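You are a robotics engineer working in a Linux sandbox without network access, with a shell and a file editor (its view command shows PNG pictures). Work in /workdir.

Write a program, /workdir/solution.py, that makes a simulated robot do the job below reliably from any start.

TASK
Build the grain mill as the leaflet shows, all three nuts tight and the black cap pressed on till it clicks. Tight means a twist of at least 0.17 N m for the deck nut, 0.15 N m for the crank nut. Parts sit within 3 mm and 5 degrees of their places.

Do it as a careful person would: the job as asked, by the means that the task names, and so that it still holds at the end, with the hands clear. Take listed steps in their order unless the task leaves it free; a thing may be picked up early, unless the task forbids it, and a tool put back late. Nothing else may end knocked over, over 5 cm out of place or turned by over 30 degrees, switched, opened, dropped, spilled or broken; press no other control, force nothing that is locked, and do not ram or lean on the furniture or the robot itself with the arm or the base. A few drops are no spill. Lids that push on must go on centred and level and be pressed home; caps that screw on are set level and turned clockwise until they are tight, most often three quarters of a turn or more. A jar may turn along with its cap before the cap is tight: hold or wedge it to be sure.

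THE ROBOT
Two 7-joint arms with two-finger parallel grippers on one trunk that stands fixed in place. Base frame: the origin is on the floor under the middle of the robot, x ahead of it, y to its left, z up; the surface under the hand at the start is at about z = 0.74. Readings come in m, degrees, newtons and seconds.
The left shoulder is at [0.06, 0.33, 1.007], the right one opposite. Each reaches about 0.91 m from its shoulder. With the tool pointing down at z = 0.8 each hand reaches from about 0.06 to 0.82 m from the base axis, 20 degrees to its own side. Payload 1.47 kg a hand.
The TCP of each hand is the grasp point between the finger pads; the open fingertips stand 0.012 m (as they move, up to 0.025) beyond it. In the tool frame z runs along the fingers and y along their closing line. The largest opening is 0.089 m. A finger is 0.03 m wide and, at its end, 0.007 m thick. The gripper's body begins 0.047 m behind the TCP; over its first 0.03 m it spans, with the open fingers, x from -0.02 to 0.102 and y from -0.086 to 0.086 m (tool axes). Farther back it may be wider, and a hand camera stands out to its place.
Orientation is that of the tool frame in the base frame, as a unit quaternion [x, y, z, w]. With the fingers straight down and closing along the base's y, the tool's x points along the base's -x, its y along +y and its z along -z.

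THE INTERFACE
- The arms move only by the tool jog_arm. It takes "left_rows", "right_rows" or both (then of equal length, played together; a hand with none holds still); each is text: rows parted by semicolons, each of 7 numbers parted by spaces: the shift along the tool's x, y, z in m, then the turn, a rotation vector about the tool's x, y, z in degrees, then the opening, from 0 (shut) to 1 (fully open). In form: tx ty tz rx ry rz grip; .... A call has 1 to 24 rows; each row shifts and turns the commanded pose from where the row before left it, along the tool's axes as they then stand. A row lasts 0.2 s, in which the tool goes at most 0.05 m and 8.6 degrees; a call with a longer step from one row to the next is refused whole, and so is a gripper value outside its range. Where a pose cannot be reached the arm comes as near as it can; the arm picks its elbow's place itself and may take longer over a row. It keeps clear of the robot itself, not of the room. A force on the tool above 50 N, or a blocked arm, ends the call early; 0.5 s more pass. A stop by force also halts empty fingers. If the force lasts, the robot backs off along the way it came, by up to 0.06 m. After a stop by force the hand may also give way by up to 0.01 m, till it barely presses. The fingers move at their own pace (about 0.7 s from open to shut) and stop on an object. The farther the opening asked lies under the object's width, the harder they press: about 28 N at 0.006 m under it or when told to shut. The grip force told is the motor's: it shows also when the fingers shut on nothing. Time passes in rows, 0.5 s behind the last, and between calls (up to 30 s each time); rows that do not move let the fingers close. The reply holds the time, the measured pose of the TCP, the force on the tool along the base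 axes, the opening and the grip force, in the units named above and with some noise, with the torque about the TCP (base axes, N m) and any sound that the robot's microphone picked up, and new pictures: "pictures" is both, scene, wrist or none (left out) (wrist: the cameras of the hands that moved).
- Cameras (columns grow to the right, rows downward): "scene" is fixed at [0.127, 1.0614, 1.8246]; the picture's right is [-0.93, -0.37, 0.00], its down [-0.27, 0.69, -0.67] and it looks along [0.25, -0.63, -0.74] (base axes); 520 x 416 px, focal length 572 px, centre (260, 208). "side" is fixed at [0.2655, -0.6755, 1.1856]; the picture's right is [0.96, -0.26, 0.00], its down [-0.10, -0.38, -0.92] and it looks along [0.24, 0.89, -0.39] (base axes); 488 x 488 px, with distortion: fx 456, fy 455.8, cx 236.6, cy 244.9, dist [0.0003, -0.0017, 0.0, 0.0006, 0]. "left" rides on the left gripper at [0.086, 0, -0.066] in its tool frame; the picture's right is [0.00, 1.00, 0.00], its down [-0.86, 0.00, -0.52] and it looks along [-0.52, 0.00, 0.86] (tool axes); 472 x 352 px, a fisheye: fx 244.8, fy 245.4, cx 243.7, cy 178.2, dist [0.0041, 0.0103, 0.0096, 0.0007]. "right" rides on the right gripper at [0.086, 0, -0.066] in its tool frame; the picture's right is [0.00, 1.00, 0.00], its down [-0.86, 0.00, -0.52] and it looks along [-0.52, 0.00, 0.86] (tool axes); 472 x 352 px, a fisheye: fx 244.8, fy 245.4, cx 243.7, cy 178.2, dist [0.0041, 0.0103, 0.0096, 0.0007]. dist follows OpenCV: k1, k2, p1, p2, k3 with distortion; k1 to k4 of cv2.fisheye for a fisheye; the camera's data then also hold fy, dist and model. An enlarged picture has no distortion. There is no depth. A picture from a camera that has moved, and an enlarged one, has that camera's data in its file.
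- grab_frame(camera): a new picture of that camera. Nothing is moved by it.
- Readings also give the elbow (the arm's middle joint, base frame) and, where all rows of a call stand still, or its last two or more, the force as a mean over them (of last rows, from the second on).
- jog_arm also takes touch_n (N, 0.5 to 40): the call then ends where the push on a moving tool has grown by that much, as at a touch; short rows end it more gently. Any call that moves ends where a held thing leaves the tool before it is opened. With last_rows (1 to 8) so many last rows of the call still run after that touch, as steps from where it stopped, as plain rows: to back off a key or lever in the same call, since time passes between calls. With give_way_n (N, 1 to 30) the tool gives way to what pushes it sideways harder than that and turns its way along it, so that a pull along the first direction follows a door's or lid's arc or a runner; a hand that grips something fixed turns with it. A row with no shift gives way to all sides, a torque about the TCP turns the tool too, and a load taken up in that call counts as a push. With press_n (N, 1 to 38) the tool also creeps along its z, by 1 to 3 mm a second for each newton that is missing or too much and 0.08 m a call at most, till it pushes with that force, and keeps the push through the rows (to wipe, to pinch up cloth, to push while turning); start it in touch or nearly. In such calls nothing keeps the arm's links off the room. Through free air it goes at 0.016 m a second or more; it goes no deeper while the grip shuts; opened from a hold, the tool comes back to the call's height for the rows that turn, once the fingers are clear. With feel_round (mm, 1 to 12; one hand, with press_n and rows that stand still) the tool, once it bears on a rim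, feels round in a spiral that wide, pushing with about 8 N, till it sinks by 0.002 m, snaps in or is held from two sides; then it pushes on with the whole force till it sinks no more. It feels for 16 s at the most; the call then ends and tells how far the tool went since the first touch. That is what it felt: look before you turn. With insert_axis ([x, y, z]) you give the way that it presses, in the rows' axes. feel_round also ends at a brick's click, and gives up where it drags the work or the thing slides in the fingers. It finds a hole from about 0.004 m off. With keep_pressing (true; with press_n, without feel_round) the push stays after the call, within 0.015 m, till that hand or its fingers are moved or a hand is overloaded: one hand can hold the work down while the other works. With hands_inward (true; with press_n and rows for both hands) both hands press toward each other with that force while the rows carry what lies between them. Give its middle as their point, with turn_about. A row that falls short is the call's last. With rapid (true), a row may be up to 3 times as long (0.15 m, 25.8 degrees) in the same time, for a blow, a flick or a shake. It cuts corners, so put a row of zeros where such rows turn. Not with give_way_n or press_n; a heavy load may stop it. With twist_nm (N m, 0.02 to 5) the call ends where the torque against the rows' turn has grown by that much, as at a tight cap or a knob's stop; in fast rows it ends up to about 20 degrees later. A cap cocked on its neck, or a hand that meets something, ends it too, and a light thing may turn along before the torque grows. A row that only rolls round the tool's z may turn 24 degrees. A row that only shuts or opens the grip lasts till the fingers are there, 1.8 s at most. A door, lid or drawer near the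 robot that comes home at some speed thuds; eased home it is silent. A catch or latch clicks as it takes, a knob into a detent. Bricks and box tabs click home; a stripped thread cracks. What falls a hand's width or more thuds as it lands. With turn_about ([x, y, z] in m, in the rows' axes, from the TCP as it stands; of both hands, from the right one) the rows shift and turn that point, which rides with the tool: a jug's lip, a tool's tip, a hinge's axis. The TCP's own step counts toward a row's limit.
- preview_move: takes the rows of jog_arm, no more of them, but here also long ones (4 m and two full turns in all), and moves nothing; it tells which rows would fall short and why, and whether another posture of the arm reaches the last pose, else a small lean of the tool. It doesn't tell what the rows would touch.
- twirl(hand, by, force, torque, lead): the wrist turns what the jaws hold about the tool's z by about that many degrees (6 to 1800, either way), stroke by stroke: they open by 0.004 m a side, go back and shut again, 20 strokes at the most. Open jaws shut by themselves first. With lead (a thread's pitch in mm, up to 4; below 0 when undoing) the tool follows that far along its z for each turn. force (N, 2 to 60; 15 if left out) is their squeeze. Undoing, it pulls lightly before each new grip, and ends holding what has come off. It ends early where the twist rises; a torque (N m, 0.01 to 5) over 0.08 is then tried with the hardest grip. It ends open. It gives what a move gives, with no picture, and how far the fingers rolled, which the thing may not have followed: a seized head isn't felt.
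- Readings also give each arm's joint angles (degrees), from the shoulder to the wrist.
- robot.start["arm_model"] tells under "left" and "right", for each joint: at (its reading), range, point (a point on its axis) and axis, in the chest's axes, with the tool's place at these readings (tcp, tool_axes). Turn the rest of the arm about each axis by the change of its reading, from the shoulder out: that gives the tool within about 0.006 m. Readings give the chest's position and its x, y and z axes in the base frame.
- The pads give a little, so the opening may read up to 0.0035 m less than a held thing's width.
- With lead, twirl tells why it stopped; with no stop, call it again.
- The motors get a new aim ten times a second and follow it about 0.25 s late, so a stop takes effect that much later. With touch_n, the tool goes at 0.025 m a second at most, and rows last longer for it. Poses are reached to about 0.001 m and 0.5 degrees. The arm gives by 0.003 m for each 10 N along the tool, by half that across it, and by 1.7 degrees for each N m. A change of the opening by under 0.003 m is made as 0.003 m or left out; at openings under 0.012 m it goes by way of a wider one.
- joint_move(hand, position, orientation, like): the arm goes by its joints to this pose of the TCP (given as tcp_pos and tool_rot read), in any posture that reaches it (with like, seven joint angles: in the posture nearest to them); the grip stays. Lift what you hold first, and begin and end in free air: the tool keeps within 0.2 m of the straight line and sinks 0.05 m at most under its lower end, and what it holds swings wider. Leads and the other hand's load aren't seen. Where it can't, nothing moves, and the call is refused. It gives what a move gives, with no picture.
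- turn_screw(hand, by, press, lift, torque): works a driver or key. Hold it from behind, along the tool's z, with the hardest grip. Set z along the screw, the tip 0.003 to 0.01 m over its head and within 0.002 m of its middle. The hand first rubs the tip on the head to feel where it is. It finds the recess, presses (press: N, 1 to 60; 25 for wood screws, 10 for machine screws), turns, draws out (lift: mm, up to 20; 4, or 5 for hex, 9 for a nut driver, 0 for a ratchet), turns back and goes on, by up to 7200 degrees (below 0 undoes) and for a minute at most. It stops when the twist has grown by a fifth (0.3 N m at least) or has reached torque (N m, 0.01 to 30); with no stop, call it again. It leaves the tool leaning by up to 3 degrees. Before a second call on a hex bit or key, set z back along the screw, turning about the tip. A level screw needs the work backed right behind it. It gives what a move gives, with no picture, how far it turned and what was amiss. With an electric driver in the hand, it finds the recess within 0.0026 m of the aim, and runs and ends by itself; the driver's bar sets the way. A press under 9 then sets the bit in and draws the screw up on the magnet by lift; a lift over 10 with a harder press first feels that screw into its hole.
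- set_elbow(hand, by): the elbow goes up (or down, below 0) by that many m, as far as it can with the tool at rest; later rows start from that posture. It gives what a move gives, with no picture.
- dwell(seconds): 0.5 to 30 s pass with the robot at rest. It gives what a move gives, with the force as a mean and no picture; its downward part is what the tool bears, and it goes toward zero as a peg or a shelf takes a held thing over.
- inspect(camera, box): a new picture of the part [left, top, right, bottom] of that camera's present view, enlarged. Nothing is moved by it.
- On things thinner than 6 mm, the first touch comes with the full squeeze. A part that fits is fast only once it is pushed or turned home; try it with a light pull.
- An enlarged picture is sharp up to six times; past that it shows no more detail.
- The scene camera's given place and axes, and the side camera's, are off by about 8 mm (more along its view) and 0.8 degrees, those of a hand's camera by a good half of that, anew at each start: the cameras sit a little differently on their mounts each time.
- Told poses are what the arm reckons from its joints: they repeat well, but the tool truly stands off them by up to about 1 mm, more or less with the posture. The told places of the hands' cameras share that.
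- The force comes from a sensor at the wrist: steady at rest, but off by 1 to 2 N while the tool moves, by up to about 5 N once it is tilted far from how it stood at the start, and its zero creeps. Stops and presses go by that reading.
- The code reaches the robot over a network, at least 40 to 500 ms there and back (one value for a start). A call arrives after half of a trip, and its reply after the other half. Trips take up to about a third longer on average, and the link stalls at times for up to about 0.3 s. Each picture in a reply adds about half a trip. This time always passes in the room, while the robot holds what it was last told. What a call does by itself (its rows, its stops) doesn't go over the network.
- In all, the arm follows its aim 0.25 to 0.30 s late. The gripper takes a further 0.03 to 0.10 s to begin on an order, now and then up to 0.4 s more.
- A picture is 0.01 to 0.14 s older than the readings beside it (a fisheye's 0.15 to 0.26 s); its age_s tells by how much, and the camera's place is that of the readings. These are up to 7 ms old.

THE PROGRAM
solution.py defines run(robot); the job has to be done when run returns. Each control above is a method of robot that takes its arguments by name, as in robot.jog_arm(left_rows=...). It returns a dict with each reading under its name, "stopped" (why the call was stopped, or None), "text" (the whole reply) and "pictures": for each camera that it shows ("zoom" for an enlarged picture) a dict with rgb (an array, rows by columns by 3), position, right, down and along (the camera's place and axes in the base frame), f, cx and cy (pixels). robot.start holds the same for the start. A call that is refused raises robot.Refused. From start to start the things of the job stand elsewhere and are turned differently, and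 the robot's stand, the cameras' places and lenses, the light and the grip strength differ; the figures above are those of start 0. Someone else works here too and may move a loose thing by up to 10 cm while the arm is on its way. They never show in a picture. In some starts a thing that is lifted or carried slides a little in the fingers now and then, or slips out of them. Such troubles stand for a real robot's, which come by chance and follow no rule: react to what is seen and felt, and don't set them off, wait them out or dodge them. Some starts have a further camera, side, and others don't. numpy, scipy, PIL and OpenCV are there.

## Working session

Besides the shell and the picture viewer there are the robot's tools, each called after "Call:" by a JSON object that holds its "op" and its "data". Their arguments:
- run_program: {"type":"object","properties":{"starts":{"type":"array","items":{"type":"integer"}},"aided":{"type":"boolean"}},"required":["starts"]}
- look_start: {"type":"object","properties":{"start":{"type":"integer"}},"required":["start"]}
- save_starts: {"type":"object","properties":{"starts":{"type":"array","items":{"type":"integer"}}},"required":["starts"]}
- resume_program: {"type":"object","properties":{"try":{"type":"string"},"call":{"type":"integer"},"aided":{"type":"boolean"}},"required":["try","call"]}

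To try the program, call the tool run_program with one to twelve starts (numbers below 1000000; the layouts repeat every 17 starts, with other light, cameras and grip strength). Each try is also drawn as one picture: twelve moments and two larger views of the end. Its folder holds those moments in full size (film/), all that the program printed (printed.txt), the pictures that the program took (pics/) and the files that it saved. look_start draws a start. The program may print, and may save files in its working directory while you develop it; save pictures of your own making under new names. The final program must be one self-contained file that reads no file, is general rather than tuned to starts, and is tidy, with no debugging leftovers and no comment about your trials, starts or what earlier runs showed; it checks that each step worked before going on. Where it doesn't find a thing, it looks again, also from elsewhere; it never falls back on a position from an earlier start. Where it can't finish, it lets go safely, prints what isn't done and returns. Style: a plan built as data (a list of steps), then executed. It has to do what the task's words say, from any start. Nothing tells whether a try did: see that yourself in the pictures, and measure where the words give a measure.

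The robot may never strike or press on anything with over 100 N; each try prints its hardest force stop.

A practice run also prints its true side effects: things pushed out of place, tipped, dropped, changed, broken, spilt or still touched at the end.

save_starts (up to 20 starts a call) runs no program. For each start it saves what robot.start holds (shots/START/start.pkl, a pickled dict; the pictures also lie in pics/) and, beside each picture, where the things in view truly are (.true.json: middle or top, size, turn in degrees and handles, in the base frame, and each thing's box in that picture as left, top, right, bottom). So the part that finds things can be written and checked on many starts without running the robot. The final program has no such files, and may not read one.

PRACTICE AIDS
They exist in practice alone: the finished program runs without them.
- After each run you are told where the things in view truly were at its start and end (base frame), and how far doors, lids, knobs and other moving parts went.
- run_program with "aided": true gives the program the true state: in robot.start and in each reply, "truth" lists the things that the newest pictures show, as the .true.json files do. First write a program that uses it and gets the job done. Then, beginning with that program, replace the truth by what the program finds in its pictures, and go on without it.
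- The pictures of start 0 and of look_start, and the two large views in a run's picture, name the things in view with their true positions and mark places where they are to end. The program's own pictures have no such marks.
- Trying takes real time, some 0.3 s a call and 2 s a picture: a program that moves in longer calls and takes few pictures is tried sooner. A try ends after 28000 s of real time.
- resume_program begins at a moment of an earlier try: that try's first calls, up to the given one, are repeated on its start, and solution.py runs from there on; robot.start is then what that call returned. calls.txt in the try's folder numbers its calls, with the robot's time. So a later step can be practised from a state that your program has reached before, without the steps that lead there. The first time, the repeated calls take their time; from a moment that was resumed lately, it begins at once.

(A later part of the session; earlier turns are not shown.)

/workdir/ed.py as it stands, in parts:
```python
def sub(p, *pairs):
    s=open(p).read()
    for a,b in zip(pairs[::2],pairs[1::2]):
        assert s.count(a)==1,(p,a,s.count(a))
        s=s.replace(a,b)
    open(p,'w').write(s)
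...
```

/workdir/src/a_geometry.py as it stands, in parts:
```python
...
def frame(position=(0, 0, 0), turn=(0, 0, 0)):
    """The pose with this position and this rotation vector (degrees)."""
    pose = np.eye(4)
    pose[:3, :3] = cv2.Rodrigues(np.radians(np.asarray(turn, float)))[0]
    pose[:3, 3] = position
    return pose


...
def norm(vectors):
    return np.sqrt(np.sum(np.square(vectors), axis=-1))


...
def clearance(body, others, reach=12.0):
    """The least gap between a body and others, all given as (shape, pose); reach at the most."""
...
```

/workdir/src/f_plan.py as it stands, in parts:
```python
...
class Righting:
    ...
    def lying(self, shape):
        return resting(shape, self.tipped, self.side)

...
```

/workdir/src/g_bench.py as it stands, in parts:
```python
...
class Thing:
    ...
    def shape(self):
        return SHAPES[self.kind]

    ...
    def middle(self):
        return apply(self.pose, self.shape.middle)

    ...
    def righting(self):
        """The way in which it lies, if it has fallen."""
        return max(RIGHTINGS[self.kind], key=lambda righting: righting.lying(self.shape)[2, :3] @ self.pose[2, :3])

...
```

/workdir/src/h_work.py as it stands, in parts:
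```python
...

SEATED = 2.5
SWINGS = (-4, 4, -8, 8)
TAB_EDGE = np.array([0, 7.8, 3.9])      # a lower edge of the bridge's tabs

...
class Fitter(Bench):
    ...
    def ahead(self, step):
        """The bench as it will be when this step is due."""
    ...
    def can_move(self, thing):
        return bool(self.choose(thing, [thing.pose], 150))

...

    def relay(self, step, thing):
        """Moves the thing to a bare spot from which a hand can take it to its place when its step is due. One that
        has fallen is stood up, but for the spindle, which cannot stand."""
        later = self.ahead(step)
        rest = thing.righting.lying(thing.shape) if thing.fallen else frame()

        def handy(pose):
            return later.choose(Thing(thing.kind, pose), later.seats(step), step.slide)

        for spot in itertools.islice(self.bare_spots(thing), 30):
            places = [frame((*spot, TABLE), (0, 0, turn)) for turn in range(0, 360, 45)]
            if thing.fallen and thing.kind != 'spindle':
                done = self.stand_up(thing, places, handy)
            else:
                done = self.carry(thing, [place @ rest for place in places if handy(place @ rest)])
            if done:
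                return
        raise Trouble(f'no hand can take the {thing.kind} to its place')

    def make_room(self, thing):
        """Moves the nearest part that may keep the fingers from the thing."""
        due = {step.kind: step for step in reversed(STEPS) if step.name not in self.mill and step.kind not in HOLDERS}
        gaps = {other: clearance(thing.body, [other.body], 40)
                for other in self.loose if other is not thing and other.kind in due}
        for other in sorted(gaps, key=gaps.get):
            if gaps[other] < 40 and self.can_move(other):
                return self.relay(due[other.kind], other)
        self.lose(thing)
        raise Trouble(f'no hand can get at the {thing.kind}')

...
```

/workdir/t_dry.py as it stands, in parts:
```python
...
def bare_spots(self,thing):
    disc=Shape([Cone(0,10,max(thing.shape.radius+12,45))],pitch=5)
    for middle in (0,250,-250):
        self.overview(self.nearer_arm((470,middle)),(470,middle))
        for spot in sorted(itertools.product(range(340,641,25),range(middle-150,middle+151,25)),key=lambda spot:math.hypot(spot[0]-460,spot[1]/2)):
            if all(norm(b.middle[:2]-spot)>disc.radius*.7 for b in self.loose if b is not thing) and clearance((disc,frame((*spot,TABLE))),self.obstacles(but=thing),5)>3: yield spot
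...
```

```bash
cd /workdir && sed -n 270,296p src/h_work.py; cat src/f_plan.py; cat /tmp/q.py; cat t_fuzz.py
```

```text
                outline = view.project(ring + (*spot, TABLE))
                if view.shows(outline).all() and bare[patch_of(view, outline) > 0].mean() > 0.98:
                    yield spot

    def can_move(self, thing):
        return bool(self.choose(thing, [thing.pose], 150))

    def carry(self, thing, seats):
        """Takes the thing to one of these poses on the table, if a hand can. Returns whether it did."""
        seats = [seat for seat in seats if clearance((thing.shape, seat), self.obstacles(but=thing)) > 8]
        drop = thing.righting.drop if thing.fallen else 0

        def cost(pose):
            thing.pose = pose
            choice = seats and self.choose(thing, seats, drop)
            return choice.cost if choice else np.inf

        if cost(min(thing.alike, key=cost)) == np.inf:
            return False
        choice = self.fetch(thing, seats, drop)
        self.set_down(choice.arm, raised(seats[choice.seat], choice.slide))
        thing.pose, thing.spread = seats[choice.seat], STANDING
        return True

    def stand_up(self, thing, places, handy):
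        """Stands the fallen thing up on one of these places where it is handy, or else lays it there so that it can
        be. Returns whether it did either."""


# ----------------------------------------------------------------------------
# The plan
# ----------------------------------------------------------------------------

ALL_ROUND = tuple(range(0, 360, 15))
ENDWISE = (0, 180)
CROSSWISE = (90, 270)
FOURFOLD = ENDWISE + CROSSWISE


@dataclass(frozen=True)
class Grip:
    """A way to hold a part."""
    width: float
    low: float                  # height of the pads' lowest corner
    bearings: tuple = ALL_ROUND
    at: tuple = (0, 0)
    broad: bool = False         # the pads lie on faces, and not along a line
    spare: float = 12.0         # opening beyond the width on the way in
    leans: tuple = (0, 10, 20, 30, 40, 50)
    cost: float = 0.0
    rest: np.ndarray = field(default_factory=frame)     # the part's pose in the frame that these measures hold for

    def tool(self, bearing, lean):
        """The tool's pose in the part's frame."""
        tip = finger_reach(self.width)
        touch = (0, 0, tip - 10) if self.broad else (-14 * math.sqrt(min(lean / 40, 1)), 0, tip)
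        tool = tool_pose((0, 0, 0), bearing, lean)
        x, y, _ = apply(tool, touch)
        lowest = apply(tool, (-PAD_HALF_WIDTH, 0, tip))[2]
        return inverse(self.rest) @ moved(tool, (self.at[0] - x, self.at[1] - y, self.low - lowest))


@dataclass(frozen=True)
class Righting:
    """A way in which a part lies after a fall, and how to hold it so that leaning the hand stands it up again."""
    tipped: float               # the angle of its axis as it lies
    width: float
    spot: tuple                 # where it is gripped
    touch: tuple                # where that spot comes on the pads: along the tool's x, and back from the tips
    take_lean: float
    put_lean: float = 60.0
    side: float = 0.0           # how it is turned about its axis
    either_end: bool = False    # its two ends are alike
    bearings, leans, spare, cost = (0,), (0,), 12.0, 0.0

    def tool(self, bearing, lean):
        """The tool's pose in the part's frame."""
        along, back = self.touch
        return tool_pose(self.spot, bearing - self.side, self.tipped + self.take_lean + lean) \
            @ shift(x=-along, z=back - finger_reach(self.width))

    @property
    def drop(self):
        """How far above the table it may be let go."""
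        return 12 if self.tipped > 135 else 0

    def lying(self, shape):
        return resting(shape, self.tipped, self.side)

    def let_go(self, shape):
        """The part's pose when it is let go; it drops the rest of the way by itself."""
        return resting(shape, self.tipped + self.take_lean - self.put_lean, self.side)

    def carrying(self, shape):
        """A grip on the same spot, to move the part as it lies."""
        x, y, z = apply(self.lying(shape), self.spot)
        bearings = ALL_ROUND if self.tipped == 180 else ENDWISE
        return Grip(self.width, max(z - 7, 1), bearings, (x, y), cost=2, rest=self.lying(shape))


RIGHTINGS = {
    'plain panel': [Righting(90, 85.6, (0, 0, 52), (13, 2), -25, 65, side=90, either_end=True)],
    'notched panel': [Righting(90, 85.6, (0, 0, 52), (13, 2), -25, 65, side=90)],
    'drawer': [Righting(90, 7.7, (0, -37.15, 52), (0, 8), -30, side=side) for side in ENDWISE]
              + [Righting(156.6, 72, (0, 5, 10), (8, 5), -30, side=270)],
    'bridge': [Righting(90, 22, (0, 0, 17), (-13, 5), 0, side=90)],
    'spindle': [Righting(92.7, 7.8, (0, 0, 82), (12, 2.5), -25)],
    'gap ring': [Righting(90, 21, (0, 0, 3.5), (-11, 5), 0, either_end=True)],
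    'cone burr': [Righting(107, 30, (0, 0, 8), (-8, 5), -10), Righting(180, 34, (0, 0, 2), (4, 7), -25)],
    'ring burr': [Righting(73, 58, (0, 0, 22.5), (-4, 6), -13), Righting(180, 47.8, (0, 0, 7), (8, 5), -30)],
    'deck nut': [Righting(90, 22.4, (0, 0, 6), (-11, 5), 0, either_end=True)],
    'hopper': [Righting(180, 40, (0, 0, 4), (12, 2), -30)],
    'sleeve': [Righting(90, 17.9, (0, 0, 34), (8, 4), -30, either_end=True)],
    'crank': [Righting(96, 6.9, (72.3, 0, 34), (13, 2.5), -30, side=side) for side in CROSSWISE]
             + [Righting(153.5, 11.7, (32, 0, 5), (8, 4), -30, side=180)],
    'crank nut': [Righting(90, 25.4, (0, 0, 5.5), (-11, 5), 0, either_end=True)],
    'crank grip': [Righting(90, 25, (0, 0, 18), (0, 4), -28, either_end=True)],
    'cap': [Righting(90, 16, (0, 0, 5.5), (-11, 5), 0), Righting(180, 16, (0, 0, 5), (4, 3), -20)],
}
HOPPER_TIPPED = 53.3            # on its side it is too wide to grip, so it is pushed back onto its foot
FALLS = {kind: [(way.tipped, way.side) for way in ways] for kind, ways in RIGHTINGS.items()}
FALLS['hopper'].append((HOPPER_TIPPED, 0))

PANEL_GRIPS = [Grip(7.8, 50, ENDWISE, broad=True), Grip(85.6, 58, CROSSWISE, broad=True, cost=1.5)]

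GRIPS = {
    'plain panel': PANEL_GRIPS,
    'notched panel': PANEL_GRIPS,
    'drawer': [Grip(7.7, 45, ENDWISE, (0, -37.15), broad=True), Grip(73, 52, CROSSWISE, (0, -37.15), cost=2)],
    'bridge': [Grip(22, 2, ENDWISE, broad=True), Grip(22, 12.5, cost=1)],
    'spindle': [Grip(7.8, 75, FOURFOLD, broad=True, spare=20)],
    'gap ring': [Grip(21, 1)],
    'cone burr': [Grip(25.6, 11.7, FOURFOLD, spare=18, leans=(0,))],
    'deck': [Grip(39, 1, ENDWISE, (0, 40.5 * s), spare=10) for s in (-1, 1)]
            + [Grip(39, 1, CROSSWISE, (40.5 * s, 0), spare=10) for s in (-1, 1)],
    'ring burr': [Grip(58, 19)],
    'deck nut': [Grip(22.4, 2.5)],
    'hopper': [Grip(27, 32, (340, 0, 20, 160, 180, 200))],
    'sleeve': [Grip(17.9, 34)],
    'crank': [Grip(11.7, 1.5, ENDWISE, (32, 0), broad=True), Grip(6.9, 20, at=(72.3, 0), broad=True, cost=1)],
    'crank nut': [Grip(25.4, 2.5)],
    'crank grip': [Grip(25, 8)],
    'cap': [Grip(16, 2)],
}


@dataclass(frozen=True)
class Step:
    """A part comes down onto its guide, to its place in the guide's frame."""
    name: str
    kind: str
    guide: str
    place: tuple
    turns: tuple = ALL_ROUND    # the headings, against the guide's, that are as good as each other
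    slide: float = 0.0          # how far above its place it may be let go, to slide home in its guide
    through: tuple = ()         # a part whose middle it has to pass as well, and from what height on down
    hook: float = 0.0           # the height at which its tabs meet the notches
    nudge: float = 0.0          # how far it is pushed along the guide's x, to take up its play
    push: float = 5.0           # N, at which lowering stops
    wiggle: float = 0.6         # how far it is turned to and fro if it does not go in
    short: float = 0.0          # how far above its place it is let go, to be screwed or pressed home
    twist: float = 0.0          # N m, for a nut
    finish: str = ''


STEPS = [
    Step('back panel', 'plain panel', 'base', (0, 48, 18.5), ENDWISE, slide=50),
    Step('left panel', 'notched panel', 'base', (-48, 0, 18.5), CROSSWISE, slide=50, nudge=-2),
    Step('right panel', 'notched panel', 'base', (48, 0, 18.5), CROSSWISE, slide=50, nudge=2),
    Step('drawer', 'drawer', 'base', (0, -14.2, 18), (0,), slide=30),
    Step('bridge', 'bridge', 'base', (0, 0, 53), ENDWISE, slide=15, hook=35.4, push=3),
    Step('spindle', 'spindle', 'bridge', (0, 0, 3), FOURFOLD),
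    Step('gap ring', 'gap ring', 'spindle', (0, 0, 21), slide=45),
    Step('cone burr', 'cone burr', 'spindle', (0, 0, 28), FOURFOLD, slide=35, wiggle=5),
    Step('deck', 'deck', 'base', (0, 0, 93), ENDWISE, slide=16),
    Step('ring burr', 'ring burr', 'deck', (0, 0, -6), slide=10),
    Step('front deck nut', 'deck nut', 'deck', (-48, -48, 12), short=6.4, twist=0.17, finish='tighten_deck_nut'),
    Step('back deck nut', 'deck nut', 'deck', (48, 48, 12), short=6.4, twist=0.17, finish='tighten_deck_nut'),
    Step('hopper', 'hopper', 'ring burr', (0, 0, 20), ENDWISE),
    Step('sleeve', 'sleeve', 'spindle', (0, 0, 49), slide=20, through=('hopper', 51)),
    Step('crank', 'crank', 'spindle', (0, 0, 99), FOURFOLD, wiggle=5),
    Step('crank nut', 'crank nut', 'spindle', (0, 0, 111), short=6.4, twist=0.15, finish='tighten_crank_nut'),
    Step('crank grip', 'crank grip', 'crank', (72.3, 0, 12)),
    Step('cap', 'cap', 'crank', (72.3, 0, 42), push=3, short=4, finish='press_cap'),
]
import sys, signal; S=int(sys.argv[1]); T=int(sys.argv[2]); sys.argv=['x']
exec(open('t_fuzz.py').read().split("if __name__=='__main__':\n    for seed")[0])
def h(*a): print(NOTES); print([(f.name,f.lineno) for f in traceback.extract_stack()[3:14]]); sys.exit()
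signal.signal(signal.SIGALRM,h); signal.alarm(T)
def mr(s,t): print('ROOM',t.kind,t.pose[:3,3].round(),[(o.kind,round(float(clearance(t.body,[o.body],60)),1),o.pose[:2,3].round().tolist()) for o in (*s.loose,*s.mill.values()) if o is not t and clearance(t.body,[o.body],60)<40],[round(float(clearance(t.body,[w],60))) for w in s.walls])
wrap_(Fitter,'make_room',mr); wrap_(Fitter,'relay',lambda s,st,t: print('RELAY',t.kind,t.pose[:3,3].round(),round(heading(t.pose)),round(tilt(t.pose)),flush=True)); one(S)
"""t_fuzz.py SEED0 N: dry runs from real surveys, with loose parts shoved about"""
import sys
ARGS=sys.argv[1:]
exec(open('t_why.py').read().split("Bench.travel=travel")[0]); Bench.travel=travel
RUNS=sorted(r.split('/')[1] for r in glob.glob('runs/04[128]_start*/state_0.pkl')+glob.glob('runs/053_start*/state_0.pkl'))
RUNS=list({int(r.split('start')[1])%17:r for r in RUNS}.values())
def shove(b,thing,rng):
    for _ in range(50):
        a=rng.uniform(0,2*np.pi); d=rng.uniform(30,100); p=turned(moved(thing.pose,(d*np.cos(a),d*np.sin(a),0)),thing.middle,(0,0,rng.uniform(-30,30)))
        if clearance((thing.shape,p),b.obstacles(but=thing))>4 and 300<p[0,3]<830: thing.pose=p; return True
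def one(seed,verbose=False):
    rng=np.random.default_rng(seed); run=RUNS[seed%len(RUNS)]; NOTES.clear(); t0=time.time(); b=bench_at(run,0)
    for kind,count in STOCK.items():
        if kind not in MADE_OF and len(b.stock(kind))<count:
            t=Thing(kind,frame((450,300,TABLE))); shove(b,t,rng); b.loose.append(t)
    def fall(b,t):
        way=RIGHTINGS[t.kind][rng.integers(len(RIGHTINGS[t.kind]))]
        for _ in range(200):
            xy=t.pose[:2,3]+rng.uniform(0,.6)*(b.mill['base'].pose[:2,3]-t.pose[:2,3])+rng.normal(0,40,2)
            p=frame((*xy,TABLE),(0,0,rng.uniform(0,360)))@way.lying(t.shape)
            if clearance((t.shape,p),b.obstacles(but=t))>2 and not any(overlap((t.shape,p),o) for o in b.bodies(but=t)):
                t.origin,t.pose,t.spread=t.pose,p,STANDING; NOTES.append('FALL %s %d'%(t.kind,way.tipped)); return
    def hook(b,task):
        if seed>=1000:
            if task.steps and task.action is Builder.fit and rng.random()<0.3:
                for t in b.stock(task.steps[0].kind)[:1]:
                    if t.kind in RIGHTINGS: fall(b,t)
            return
        if task.steps and task.action is Builder.fit and rng.random()<0.35 and seed>=len(RUNS):
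            for t in b.stock(task.steps[0].kind)[:1]:
                if t.kind not in HOLDERS and t.kind!='deck': shove(b,t,rng)
    ok=dry(b,0,hook,verbose); print(seed,run,ok,list(dict.fromkeys(NOTES)),'%.0fs'%(time.time()-t0),flush=True); return b
if __name__=='__main__':
    for seed in range(int(ARGS[0]),int(ARGS[0])+int(ARGS[1])):
        try: one(seed)
        except Exception: print(seed,traceback.format_exc()[-600:],flush=True)
```

```bash
cd /workdir && cat src/g_bench.py src/j_run.py
```

```text
# ----------------------------------------------------------------------------
# What is where, and the ways between
# ----------------------------------------------------------------------------

TABLE_BODY = Shape([Box((250, 1100), 900, (TABLE - 50, TABLE))], pitch=500), np.eye(4)
SWING_HEIGHT = TABLE + 300
FOREARM_RADIUS = 70.0
TABLE_SPOTS = [(480, 490), (730, 490), (730, 200), (480, 200), (480, -380), (730, -380), (730, -90), (480, -90)]


@dataclass(eq=False)
class Thing:
    kind: str
    pose: np.ndarray
    spread: tuple = STANDING                        # how far it may stand off that pose
    origin: np.ndarray = None                       # where it was taken up
    bad_holds: list = field(default_factory=list)   # poses of the tool, in its frame, in which taking it went wrong

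    @property
    def shape(self):
        return SHAPES[self.kind]

    @property
    def body(self):
        return self.shape, self.pose

    @property
    def middle(self):
        return apply(self.pose, self.shape.middle)

    @property
    def fallen(self):
        return tilt(self.pose) > 45

    @property
    def righting(self):
        """The way in which it lies, if it has fallen."""
        return max(RIGHTINGS[self.kind], key=lambda righting: righting.lying(self.shape)[2, :3] @ self.pose[2, :3])

    @property
    def alike(self):
        """The poses that are the same to look at, but offer other grips."""
        if tilt(self.pose) > 170:
            return [self.pose @ spin(z=turn) for turn in range(0, 360, 90 if self.kind == 'cone burr' else 45)]
        if self.fallen and self.righting.either_end:
            upward = self.pose[:3, :3] @ self.righting.lying(self.shape)[2, :3]
            return [self.pose, turned(self.pose, self.middle, 180 * upward)]
        return [self.pose]

    @property
    def grips(self):
        return [self.righting, self.righting.carrying(self.shape)] if self.fallen else GRIPS[self.kind]


def standing(pose):
    return frame((*pose[:2, 3], TABLE), (0, 0, heading(pose)))


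class Bench:
    """The things on the table, the mill as far as it is built, and the two arms."""

    def __init__(self, robot):
        self.arms = [Arm(robot, side) for side in ('left', 'right')]
        self.loose, self.mill, self.walls = [], {}, []
        self.lost = {}          # for each kind, a thing that has gone out of sight
        self.phantoms = []      # things as they were thought to be, when a close look did not find them

    def bodies(self, but=None):
        return [thing.body for thing in (*self.loose, *self.mill.values()) if thing is not but]

    def mill_bodies(self):
        return [part.body for part in self.mill.values()]

    def obstacles(self, but=None):
        return self.bodies(but) + self.walls

    def stock(self, kind):
        """The loose things of this kind, the nearest first."""
        return sorted((thing for thing in self.loose if thing.kind == kind), key=lambda thing: thing.pose[0, 3])

    # Ways

    def forearm_gap(self, arm, tools):
        points = arm.posture(tools)[2]
        return np.min([shape.distance(apply(inverse(pose), points), FOREARM_RADIUS + 30)
                       for shape, pose in self.obstacles() + [TABLE_BODY]], (0, 1)) - FOREARM_RADIUS

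    def gap(self, arm, tool, opening, reach=12.0):
        """The least gap between the forearm and hand, with what it holds, and all else."""
        bodies, other = hand_bodies(tool, opening) + arm.load(tool), self.other(arm)
        others = self.obstacles() + hand_bodies(other.pose, other.opening) + [TABLE_BODY]
        return min(self.forearm_gap(arm, tool), *(clearance(body, others, reach) for body in bodies))

    def travel(self, arm, target, opening=None):
        """Goes up as far as needed, across, and down to the target. Jaws that are to narrow do so first."""
        opening = arm.opening if opening is None else opening
        arm.aim = start = arm.pose
        room = 22 if arm.held else 15

        def gap(pose):
            return self.gap(arm, pose, opening, room + 1)

        ends = [(pose[:3, 3], gap(pose) - 1) for pose in (start, target)]
        tight = min(3, *(least for _, least in ends))
        if ends[1][1] < -4:
            raise Trouble('no room for the hand')

        def wanted(pose):
            return min(room, *(least + 0.2 * norm((pose[:3, 3] - place)[:2]) for place, least in ends))

        for height in np.arange(max(start[2, 3], target[2, 3]), TABLE + 500, 25):
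            corners = [raised(pose, height - pose[2, 3]) for pose in (start, target)]
            across = [arm.within_reach(pose) for pose in corners[:1] + arm.sweep(*corners)]
            up, down = arm.line(start, across[0], step=30), arm.line(across[-1], target, step=30)
            if all(gap(pose) >= wanted(pose) for pose in across) and all(gap(pose) >= tight for pose in up + down):
                break
        else:
            raise Trouble('no free way for the hand')
        poses = [start] * (opening < arm.opening) + arm.route(*up, *across[1:], *down, target)
        reason = arm.follow(poses, [opening] * len(poses))
        if reason:
            raise (OutOfReach if 'out of reach' in reason else Trouble)(f'the arm was stopped on its way: {reason}')

    def swing(self, arm, target):
        """Goes by the joints, high over everything, to above the target. That brings the elbow back up."""
        def high(pose):
            return arm.within_reach(raised(pose, max(SWING_HEIGHT - pose[2, 3], 0)))

        for way_up in (arm.pose, plumb(arm.pose), arm.stretched(plumb(arm.pose))):
            if arm.pose[2, 3] < SWING_HEIGHT - 10:
                with contextlib.suppress(OutOfReach):
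                    self.travel(arm, high(way_up))
        if arm.pose[2, 3] < SWING_HEIGHT - 100:
            raise Trouble('the hand cannot rise')
        arm.unwind(arm.stretched(high(target)))

    def park(self, arm):
        if norm(arm.pose[:3, 3] - arm.parking[:3, 3]) > 5:
            self.swing(arm, arm.parking)

    def withdraw(self):
        for arm in self.arms:
            self.park(arm)

    def take_turn(self, arm):
        """Gets the other arm out of this one's way."""
        self.park(self.other(arm))

    def get_ready(self, arm, target):
        """Gets the other arm out of the way, and this one into a plain posture for the target."""
        self.take_turn(arm)
        if arm.joints[1] < 0 or arm.joints[5] < 0 or not -15 < arm.joints[2] < 60:
            self.swing(arm, target)

    def head_for(self, arm, target, opening=None):
        self.get_ready(arm, target)
        self.travel(arm, target, opening)

    def other(self, arm):
        return self.arms[self.arms[0] is arm]

    def nearer_arm(self, point):
        return self.arms[int(point[1] < 0)]

    # The first look round

    def overview(self, arm, spot, distance=450.0):
        """A picture of the table round this spot, from high above."""
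        point = np.array([*spot, TABLE])
        far = norm((point - arm.shoulder)[:2]) > 560
        self.head_for(arm, arm.within_reach(arm.pose_to_see(point, 0, 30 if far else 15, distance, 14)), arm.widest)
        across = (arm.pose @ arm.mount)[:3, :2].T
        return arm.picture(point + 0.445 * distance * np.vstack([across, -across]))

    def survey(self):
        """Looks the table over, finds the base, calibrates both hand cameras on it and finds the parts."""
        views, self.mill = [], {}
        self.withdraw()
        for spot in TABLE_SPOTS:
            arm = self.nearer_arm(spot)
            views.append((arm, self.overview(arm, spot)))
        masks = [paint_masks(view) for _, view in views]
        self.walls = [slab for (_, view), mask in zip(views, masks) for slab in leaflets(view, mask)]
        seen = [sighting for (_, view), mask in zip(views, masks) for sighting in sightings('base', view, mask)]
        if not seen:
            raise Trouble('the base is nowhere to be seen')
        self.mill['base'] = Thing('base', standing(max(seen, key=lambda sighting: sighting.score).pose))
        for arm in reversed(self.arms):
            self.calibrate(arm)
        for arm, view in views:
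            view.pose = view.tool @ arm.mount
        self.adopt([sighting for (_, view), mask in zip(views, masks) for kind in STOCK
                    for sighting in sightings(kind, view, mask)], STOCK)

    def calibrate(self, arm):
        """Views the base from four sides, to learn how the camera sits and which way round the base stands."""
        self.take_turn(arm)
        base = self.mill['base']
        views, fits = [], {quarter: [] for quarter in FOURFOLD}
        for turn, lean in ((-100, 0), (-45, 25), (45, 25), (100, 0)):
            def cost(choice):
                off_turn, off_lean, above = choice
                bearing = arm.azimuth(base.pose) + turn + off_turn
                tool = arm.pose_to_see(base.middle, bearing, lean + off_lean, 280, above)
                return arm.strain(tool) + abs(off_turn) / 40 + abs(off_lean) / 15 + abs(above - 8) / 20 \
                    + 10 * (tool[2, 3] < TABLE + 195), tool
            choices = itertools.product((-30, -15, 0, 15, 30), (-20, -10, 0, 10, 20, 30), (0, 8, 16))
            self.travel(arm, min(map(cost, choices), key=lambda entry: entry[0])[1])
            view = arm.picture(apply(base.pose, 1.1 * base.shape.corners))
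            pose, score = best_shift(*base.body, view, grid(25, 1.2), 3)
            if score > 0.4:
                views.append(view)
                for quarter, found in fits.items():
                    found.append(fit_edges(base.shape, pose @ spin(z=quarter), view, belief([10, 10, 10, 2, 2, 3]),
                                           widths=(6, 5, 4, 3, 2, 1.5, 1, 1)))
        if len(views) < 3:
            raise Trouble('the base is not where it was seen')
        quarter = max(fits, key=lambda quarter: sum(fit.support for fit in fits[quarter]))
        error, pose = solve_mount(views, fits[quarter], base.pose @ spin(z=quarter))
        arm.mount, base.pose = arm.mount @ error, standing(pose)

    def lose(self, thing):
        self.loose = [other for other in self.loose if other is not thing]
        self.lost[thing.kind] = thing

    def search(self, kind):
        """Looks for a thing of this kind: where it was last, and then all over the table. One that has not been taken
        out of its rack or stand is sought together with that."""
        last = self.lost.get(kind, self.mill['base'])
        sought, seen = kind, []
        if kind in HOLDERS and last.origin is None:
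            sought = HOLDERS[kind]
            self.loose = [thing for thing in self.loose if HOLDERS.get(thing.kind, thing.kind) != sought]
        if sought == 'rack':
            sought = list(RACK_LOADS)[sum(part.kind in HOLDERS for part in self.mill.values())]

        def credible(view):
            return [sighting for masks in (paint_masks(view), masks_without(view, self.bodies()))
                    for fall in [(0, 0)] + FALLS.get(sought, [])
                    for sighting in sightings(sought, view, masks, *fall, dropped=last.origin is not None)
                    if self.credible(sighting)]

        for spot in [last.middle[:2]] + sorted(TABLE_SPOTS, key=lambda spot: norm(spot - last.middle[:2])):
            arm = self.nearer_arm(spot)
            here = credible(self.overview(arm, spot))
            if here:                        # an enlarged picture tells better how it lies
                best = Thing(sought, max(here, key=self.worth).pose)
                around = (best.shape.radius + 25) * np.vstack([np.eye(3), -np.eye(3)])
                seen += credible(arm.picture(best.middle + around)) or here
            if any(self.worth(sighting) > 0.2 for sighting in seen):
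                break
        known = self.stock(kind)
        self.adopt(seen, {sought: 1})
        found = [thing for thing in self.stock(kind) if thing not in known]
        if not found:
            self.phantoms = []
            raise Trouble(f'the {kind} is nowhere to be seen')
        for thing in found:
            thing.origin = last.origin
        self.lost.pop(kind, None)

    def has_room(self, sighting):
        return not any(overlap((SHAPES[sighting.kind], sighting.pose), other) for other in self.bodies())

    def credible(self, sighting):
        return self.worth(sighting) > 0 and self.has_room(sighting) and not any(
            thing.kind == sighting.kind and norm(thing.pose[:3, 3] - sighting.pose[:3, 3]) < 4
            and abs(tilt(thing.pose) - tilt(sighting.pose)) < 45 for thing in self.phantoms)

    def worth(self, sighting):
        """Above 0 for a sighting that is worth a closer look. Those far from the base count for less."""
        away = norm(sighting.pose[:2, 3] - self.mill['base'].pose[:2, 3])
        return sighting.score * math.exp(-(max(away - 400, 0) / 250) ** 2) - 0.3

    def adopt(self, seen, wanted):
        """Takes the best sightings as things, so many of each kind as wanted."""
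        wanted = dict(wanted)
        seen = sorted((sighting for sighting in seen if self.worth(sighting) > 0), key=self.worth, reverse=True)
        for sighting in sorted(best_together(seen, wanted, self.worth), key=self.worth, reverse=True) + seen:
            if wanted.get(sighting.kind) and self.has_room(sighting):
                wanted[sighting.kind] -= 1
                if sighting.kind in MADE_OF:
                    self.loose += [Thing(kind, sighting.pose @ frame(at), IN_HOLDER[HOLDERS.get(kind, kind)])
                                   for kind, at in MADE_OF[sighting.kind]]
                else:
                    self.loose.append(Thing(sighting.kind, sighting.pose, sighting.spread))


# ----------------------------------------------------------------------------
# The whole job
# ----------------------------------------------------------------------------

TRIES = 7


@dataclass(frozen=True)
class Task:
    name: str
    action: Callable
    steps: tuple = ()


def steps_named(name):
    return tuple(step for step in STEPS if step.name == name)


PLAN = [
    Task('find the parts', Builder.survey),
    Task('move the parts that the mill would shut in', Builder.bring_forward),
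    *(Task(f'fit the {step.name}', Builder.fit, (step,)) for step in STEPS),
    Task('point the crank as on the leaflet', Builder.point_crank, steps_named('crank nut')),
    Task('point the hopper as on the leaflet', Builder.point_hopper, steps_named('hopper')),
]
WITHDRAW = Task('take the hands clear', Builder.withdraw)


def carry_out(builder, task):
    """Does the task, starting afresh with empty hands after each trouble. Returns whether it is done."""
    for _ in range(TRIES):
        try:
            builder.clear_hands()
            task.action(builder, *task.steps)
            return True
        except (Trouble, np.linalg.LinAlgError) as trouble:
            print(f'{task.name}: {trouble}')
    return False


def run(robot):
    builder = Builder(robot)
    undone = list(itertools.dropwhile(lambda task: carry_out(builder, task), PLAN))
    if not carry_out(builder, WITHDRAW):
        undone.append(WITHDRAW)
    print('Not done: ' + '; '.join(task.name for task in undone) if undone else 'The mill is built.')
```

```bash
cd /workdir && python - <<'EOF'
from ed import *
sub('src/h_work.py',
'''    def relay(self, step, thing):
        """Moves the thing to a bare spot from which a hand can take it to its place when its step is due. One that
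        has fallen is stood up, but for the spindle, which cannot stand."""
        later = self.ahead(step)
        rest = thing.righting.lying(thing.shape) if thing.fallen else frame()
''',
'''    def relay(self, step, thing, away_from=()):
        """Moves the thing to a bare spot from which a hand can take it to its place when its step is due. One that
        has fallen is stood up, but for the spindle, which cannot stand."""
        later = self.ahead(step)
        rest = thing.righting.lying(thing.shape) if thing.fallen else frame()
        spots = (spot for spot in self.bare_spots(thing)
                 if all(norm(spot - other.middle[:2]) > thing.shape.radius + other.shape.radius + ELBOW_ROOM
                        for other in away_from))
''',
'''itertools.islice(self.bare_spots(thing), 30)''','''itertools.islice(spots, 30)''',
'''        gaps = {other: clearance(thing.body, [other.body], 40)
''','''        gaps = {other: clearance(thing.body, [other.body], ELBOW_ROOM)
''',
'''            if gaps[other] < 40 and self.can_move(other):
                return self.relay(due[other.kind], other)''',
'''            if gaps[other] < ELBOW_ROOM and self.can_move(other):
                return self.relay(due[other.kind], other, [thing])''',
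'''SEATED = 2.5
''','''SEATED = 2.5
ELBOW_ROOM = 40.0                       # round a part, for the fingers
''')
EOF
sed -i 's/ELBOW_ROOM/FINGER_ROOM/g; s/^FINGER_ROOM = 40.0 .*/FINGER_ROOM = 40.0/' src/h_work.py
sed -i 's/lambda s,st,t: print(.RELAY/lambda s,st,t,*a: print('"'"'RELAY/' /tmp/q.py; grep -n "relay" t_dry.py t_why.py dev.py | head; (timeout 200 python t_fuzz.py 1000 1 & timeout 200 python t_fuzz.py 1 2; wait)
```

```text
t_dry.py:34:wrap_(Fitter,'relay',lambda s,step,t: NOTES.append('relay '+t.kind))
dev.py:67:wrapm(Fitter, 'relay', lambda s, step, thing: log('RELAY', thing.kind, thing.pose))
1000 cent call last):
  File "/workdir/t_fuzz.py", line 35, in <module>
    try: one(seed)
         ~~~^^^^^^
  File "/workdir/t_fuzz.py", line 32, in one
    ok=dry(b,0,hook,verbose); print(seed,run,ok,list(dict.fromkeys(NOTES)),'%.0fs'%(time.time()-t0),flush=True); return b
  File "<string>", line 59, in dry
  File "<string>", line 2068, in fit
  File "<string>", line 2053, in place
  File "<string>", line 1873, in supply
  File "<string>", line 27, in g
  File "<string>", line 1840, in make_room
  File "<string>", line 26, in g
TypeError: <lambda>() takes 3 positional arguments but 4 were given

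1 053_start44 True ['relay cone burr'] 34s
2 053_start11 True [] 33s
```

```bash
cd /workdir && cat dev.py build.py stats.py lg.sh
```

```text
# development aids (not in the final program)
import builtins, pickle, time, os, base64, zlib, traceback
LOG = open('log.txt', 'w')
def fmt(x):
    if isinstance(x, np.ndarray) and x.shape == (4, 4): return '<%.1f %.1f %.1f|%s>' % (*x[:3, 3], ' '.join('%.1f' % v for v in (heading(x), tilt(x))))
    if isinstance(x, np.ndarray): return '[' + ' '.join('%.1f' % v for v in x.ravel()) + ']'
    return '%.2f' % x if isinstance(x, float) else str(x)
def log(*a): builtins.print(*map(fmt, a), file=LOG, flush=True)
class Counted:
    def __init__(self, robot, n=0): self._r, self.n, self.start, self.Refused = robot, n, robot.start, robot.Refused
    def __getattr__(self, name):
        def call(**k):
            r = getattr(self._r, name)(**k); self.n += 1; self.last = r
            odd = [l[:200] for l in r['text'].split('\n') if l.strip() and not l.startswith(('left_', 'right_', 'clock', 'chest', 'truth', 'left joints', 'right joints')) and 'joints allow a turn' not in l and 'so far' not in l and 'as much as was asked' not in l and name != 'inspect']
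            if odd: log('   #%d' % self.n, name, *odd)
            return r
        return call
def wrapm(cls, name, before=None, after=None):
    f = getattr(cls, name, None)
    if f is None: return
    def g(self, *a, **k):
        c = before(self, *a, **k) if before else None
        r = f(self, *a, **k)
        if after: after(self, r, c, *a, **k)
        return r
    setattr(cls, name, g)
LASTFIT, LOOKED, PICS = [None, None], [], [0]
_find_near = find_near
def find_near(shape, poses, view, prior, bodies, *a):
    f = _find_near(shape, poses, view, prior, bodies, *a); LASTFIT[:] = (shape, f, view, bodies, poses[0]), LASTFIT[0]; return f
def overlay(tag):
    shape, f, view, bodies, _ = LASTFIT[0]
    im = np.clip(255 * (view.rgb[:, :, ::-1] / 255.) ** 0.7, 0, 255).astype(np.uint8).copy()
    pts, _, _ = visible_edges(shape, f.pose, view, bodies, 500)
    for p in view.project(apply(f.pose, pts)): cv2.circle(im, tuple(np.round(p * 4).astype(int)), 3, (0, 255, 255), -1, cv2.LINE_AA, 2)
    im = im[::-1, ::-1].copy(); cv2.putText(im, tag, (3, 14), 0, .5, (0, 0, 255), 1)
    cv2.imwrite('o%s.jpg' % tag.replace(' ', '_'), im)
KIND = {id(s): k for k, s in SHAPES.items()}
def _look(self, r, c, arm, thing, *a, **k):
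    if r is not None and r is not LASTFIT[0][1].pose: LASTFIT[0] = LASTFIT[1]
    _, f, view, bodies, pose = LASTFIT[0]; overlay('%04d %s' % (arm.robot.n, thing.kind))
    LOOKED.append(dict(n=arm.robot.n, kind=thing.kind, held=thing is arm.held, pose=pose, fit=f.pose, bodies=[(KIND[id(s)], p) for s, p in bodies]))
    pickle.dump(LOOKED, open('looks.pkl', 'wb'))
    log('  #%d look' % arm.robot.n, arm.side[0], thing.kind + ('*' if thing is arm.held else ''), 'sup %.2f len %d' % (f.support, f.length), 'd', change_between(pose, f.pose))
wrapm(Fitter, 'look', after=_look)
VIEWS = {}
def _picture(self, view, c, *a, **k):
    VIEWS[self.robot.n] = dict(tool=view.tool, mount=self.mount, opening=view.opening, f=view.focal, cx=view.centre[0] + .5, cy=view.centre[1] + .5, k=len(VIEWS))
    pickle.dump(VIEWS, open('views.pkl', 'wb'))
wrapm(Arm, 'picture', after=_picture)
def _overview(self, view, c, arm, *a, **k):
    if self.loose: cv2.imwrite('o%04d_overview.jpg' % arm.robot.n, view.rgb[::-1, ::-1, ::-1])
wrapm(Bench, 'overview', after=_overview)
wrapm(Fitter, 'write_off', lambda s, arm: log('DROP', arm.dropped.kind, '#%d' % arm.robot.n, 'at', arm.pose @ arm.in_hand, 'origin', arm.dropped.origin, 'w', arm.width))
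wrapm(Fitter, 'set_down', lambda s, arm, seat: log('SETDOWN', arm.held.kind, seat))
wrapm(Fitter, 'check', after=lambda s, r, c, step, short: log('  CHECKED', step.name, (inverse(s.seat(step, 0)) @ s.mill[step.name].pose)))
wrapm(Fitter, 'hook_in', after=lambda s, r, c, arm, seat, *a: log('  #%d HOOKED' % arm.robot.n, s.offset_from(arm, seat), 'F', arm.force, r))
_print = builtins.print
def print(*a): _print(*a); log('TROUBLE', *a)
wrapm(Fitter, 'choose', lambda *a: time.process_time(), lambda s, r, c, thing, seats, *a: None)
wrapm(Fitter, 'grasp', lambda s, thing, r, rise: log('  choose', r.arm.side, 'w', r.grip.width, 'lean %.0f' % (180 - tilt(r.hold)), 'bearing %.0f' % bearing_of(thing.pose @ r.hold), 'slide', r.slide, 'at', thing.pose))
wrapm(Bench, 'search', lambda s, kind: log('SEARCH', kind), lambda s, r, c, kind: log('FOUND', *[t.pose for t in s.stock(kind)]))
wrapm(Fitter, 'make_room', lambda s, t: log('MAKEROOM', t.kind))
wrapm(Fitter, 'tip_back', lambda s, h: log('TIPBACK', h.pose))
wrapm(Fitter, 'relay', lambda s, step, thing: log('RELAY', thing.kind, thing.pose))
wrapm(Fitter, 'lower', after=lambda s, r, c, arm, seat, h, *a, **k: log('  #%d lower' % arm.robot.n, 'to', float(h), 'at', s.offset_from(arm, seat), 'F', arm.force, bool(r)))
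wrapm(Arm, 'jaws', after=lambda s, r, c, o: log('  #%d jaws %.1f -> %.1f' % (s.robot.n, o, s.width), 'F', s.force, 'joints', np.array(s.joints).round().astype(int).tolist(), s.posture(s.pose)[1].round().astype(int).tolist()))
wrapm(Arm, 'rest', lambda s: s.pose, lambda s, r, c: norm(c[:3, 3] - s.pose[:3, 3]) > 0.3 and log('  #%d crept' % s.robot.n, s.pose[:3, 3] - c[:3, 3]))
wrapm(Arm, 'settle', lambda s, t: (s.robot.n, s.pose), lambda s, r, c, t: log('  #%d settle' % s.robot.n, 'n', s.robot.n - c[0], 'was', change_between(t, c[1]), 'is', change_between(t, s.pose)))
wrapm(Arm, 'follow', after=lambda s, r, c, poses, *a, **k: 'twist_nm' in k and log('  #%d stroke' % s.robot.n, len(poses), 'b %.0f' % bearing_of(s.pose), 'F', s.force, 'T', s.torque * 100, 'w', s.width, 'j7', s.joints[6]))
def dump(bench, k):
    d = dict(n=bench.arms[0].robot.n, k=k, loose=[(t.kind, t.pose, t.spread) for t in bench.loose], mill={n: (t.kind, t.pose) for n, t in bench.mill.items()},
             walls=[(s.low, s.high, p) for s, p in bench.walls],
             arms=[{a: ({**b, 'rgb': None} if a == 'lens' else b) for a, b in vars(arm).items() if a not in ('robot', 'reply')} for arm in bench.arms])
    pickle.dump(d, open('state_%d.pkl' % k, 'wb'))
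def restore(robot, blob):
    d = pickle.loads(zlib.decompress(base64.b64decode(blob))); robot.n = d['n']
    b = Builder.__new__(Builder); b.arms = []
    for v in d['arms']:
        a = Arm.__new__(Arm); vars(a).update(v); a.robot = robot; a.at_rest = False; a.clicked = False; a.held_width = a.dropped = None; b.arms.append(a)
    b.loose = [Thing(*t) for t in d['loose']]; b.mill = {n: Thing(*t) for n, t in d['mill'].items()}; b.lost = {}; b.phantoms = []; b.landmark = 'deck' if 'deck' in b.mill else 'base'
    b.walls = [(Shape([Box(*zip(lo, hi))], pitch=12), p) for lo, hi, p in d['walls']]
    return b, d['k']
def run(robot):
    robot = Counted(robot)
    if STATE: bench, first = restore(robot, STATE); first += 2
    else: bench, first = Builder(robot), 0
    try:
        for k, task in list(enumerate(PLAN))[first:LAST + 2]:
            if k > 1: dump(bench, k - 2)
            log('STEP', k - 2, task.name.replace('fit the ', '')[:15], '#%d' % robot.n, 'cpu %.0f' % time.process_time())
            if 'before' in globals(): before(bench, task)
            assert carry_out(bench, task), 'gave up'
            if k == 0: log('survey', len(bench.loose))
        dump(bench, LAST); log('END', '#%d' % robot.n)
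        if 'extra' in globals(): extra(bench, robot)
    except Exception as e:
        log(traceback.format_exc()[-900:]); print('FAILED', repr(e)[:150])
    if LAST > 19: log('DONE', carry_out(bench, WITHDRAW), '#%d' % robot.n)
"""build.py LAST [RUN K] [extra.py]: development build"""
import sys, glob, base64, zlib, pickle
a = sys.argv[1:]; extra = [x for x in a if x.endswith('.py')]; a = [x for x in a if x not in extra]
src = ''.join(open(f).read() for f in sorted(glob.glob('src/[a-y]_*.py')) if 'v0' not in f)
state = None
if len(a) > 1:
    raw = open(f'runs/{a[1]}/state_{a[2]}.pkl', 'rb').read(); state = base64.b64encode(zlib.compress(raw)).decode(); print('resume at call', pickle.loads(raw)['n'])
if 'class Builder' not in src: src += '\nBuilder = Fitter\n'
open('solution.py', 'w').write(src + open('dev.py').read() + f'STATE = {state!r}\nLAST = {a[0]}\n' + ''.join(open(x).read() for x in extra))
"""stats.py RUN: lower calls per step, troubles"""
import sys,glob,re,collections
T=collections.defaultdict(dict); S=[]
for f in sorted(glob.glob(f'runs/{sys.argv[1]}_start*/log.txt'),key=lambda f:int(re.search(r'start(\d+)',f)[1])):
    s=re.search(r'start(\d+)',f)[1]; S.append(s); step=None
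    for l in open(f):
        if l.startswith('STEP'): step=re.match(r'STEP -?\d+ (.*) #',l)[1]; T[step][s]=[0,'']
        elif step and ' lower to' in l: T[step][s][0]+=1
        elif step and l.startswith('TROUBLE'): T[step][s][1]+='!'
print('%-15s'%'',*['%5s'%s for s in S])
for k,v in T.items(): print('%-15s'%k,*['%5s'%(str(v[s][0])+v[s][1][:3] if s in v else '') for s in S])
#!/bin/bash
# lg.sh RUN [from-step-regex]: condensed log
sed -n "/${2:-STEP}/,\$p" runs/$1/log.txt | grep -v -e crept | sed 's/; the commanded pose is now the measured one//; s/-0\.0/0/g; s/0\.0\b/0/g; s/ joints .*//' | cut -c1-150 | awk '/ stroke /{n++; if(n%8!=1 && prev!~/stopped/) {prev=$0; next}} {print; prev=$0}'
```

```bash
cd /workdir && sed -i "s/lambda s,step,t: NOTES.append('relay '/lambda s,step,t,*a: NOTES.append('relay '/" t_dry.py && sed -i "s/lambda s, step, thing: log('RELAY'/lambda s, step, thing, *a: log('RELAY'/" dev.py && (timeout 280 python t_fuzz.py 1000 1 & timeout 280 python t_fuzz.py 1001 1; wait); python build.py 20 && python -c "import solution" && rm -f log.txt && cp -r src src_056
```

```text
1001 053_start37 False ['FALL notched panel 90', 'relay notched panel', 'FALL bridge 90', 'relay bridge', 'FALL spindle 92', 'room spindle', 'relay sleeve', 'fit the spindle: no hand can get at the spindle'] 20s
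1000 048_start25 False ['FALL plain panel 90', 'relay plain panel', 'FALL notched panel 90', 'relay notched panel', 'FALL drawer 156', 'relay drawer', 'FALL gap ring 90', 'room gap ring', 'relay ring burr', 'fit the gap ring: the gap ring cannot be brought within reach'] 262s
```

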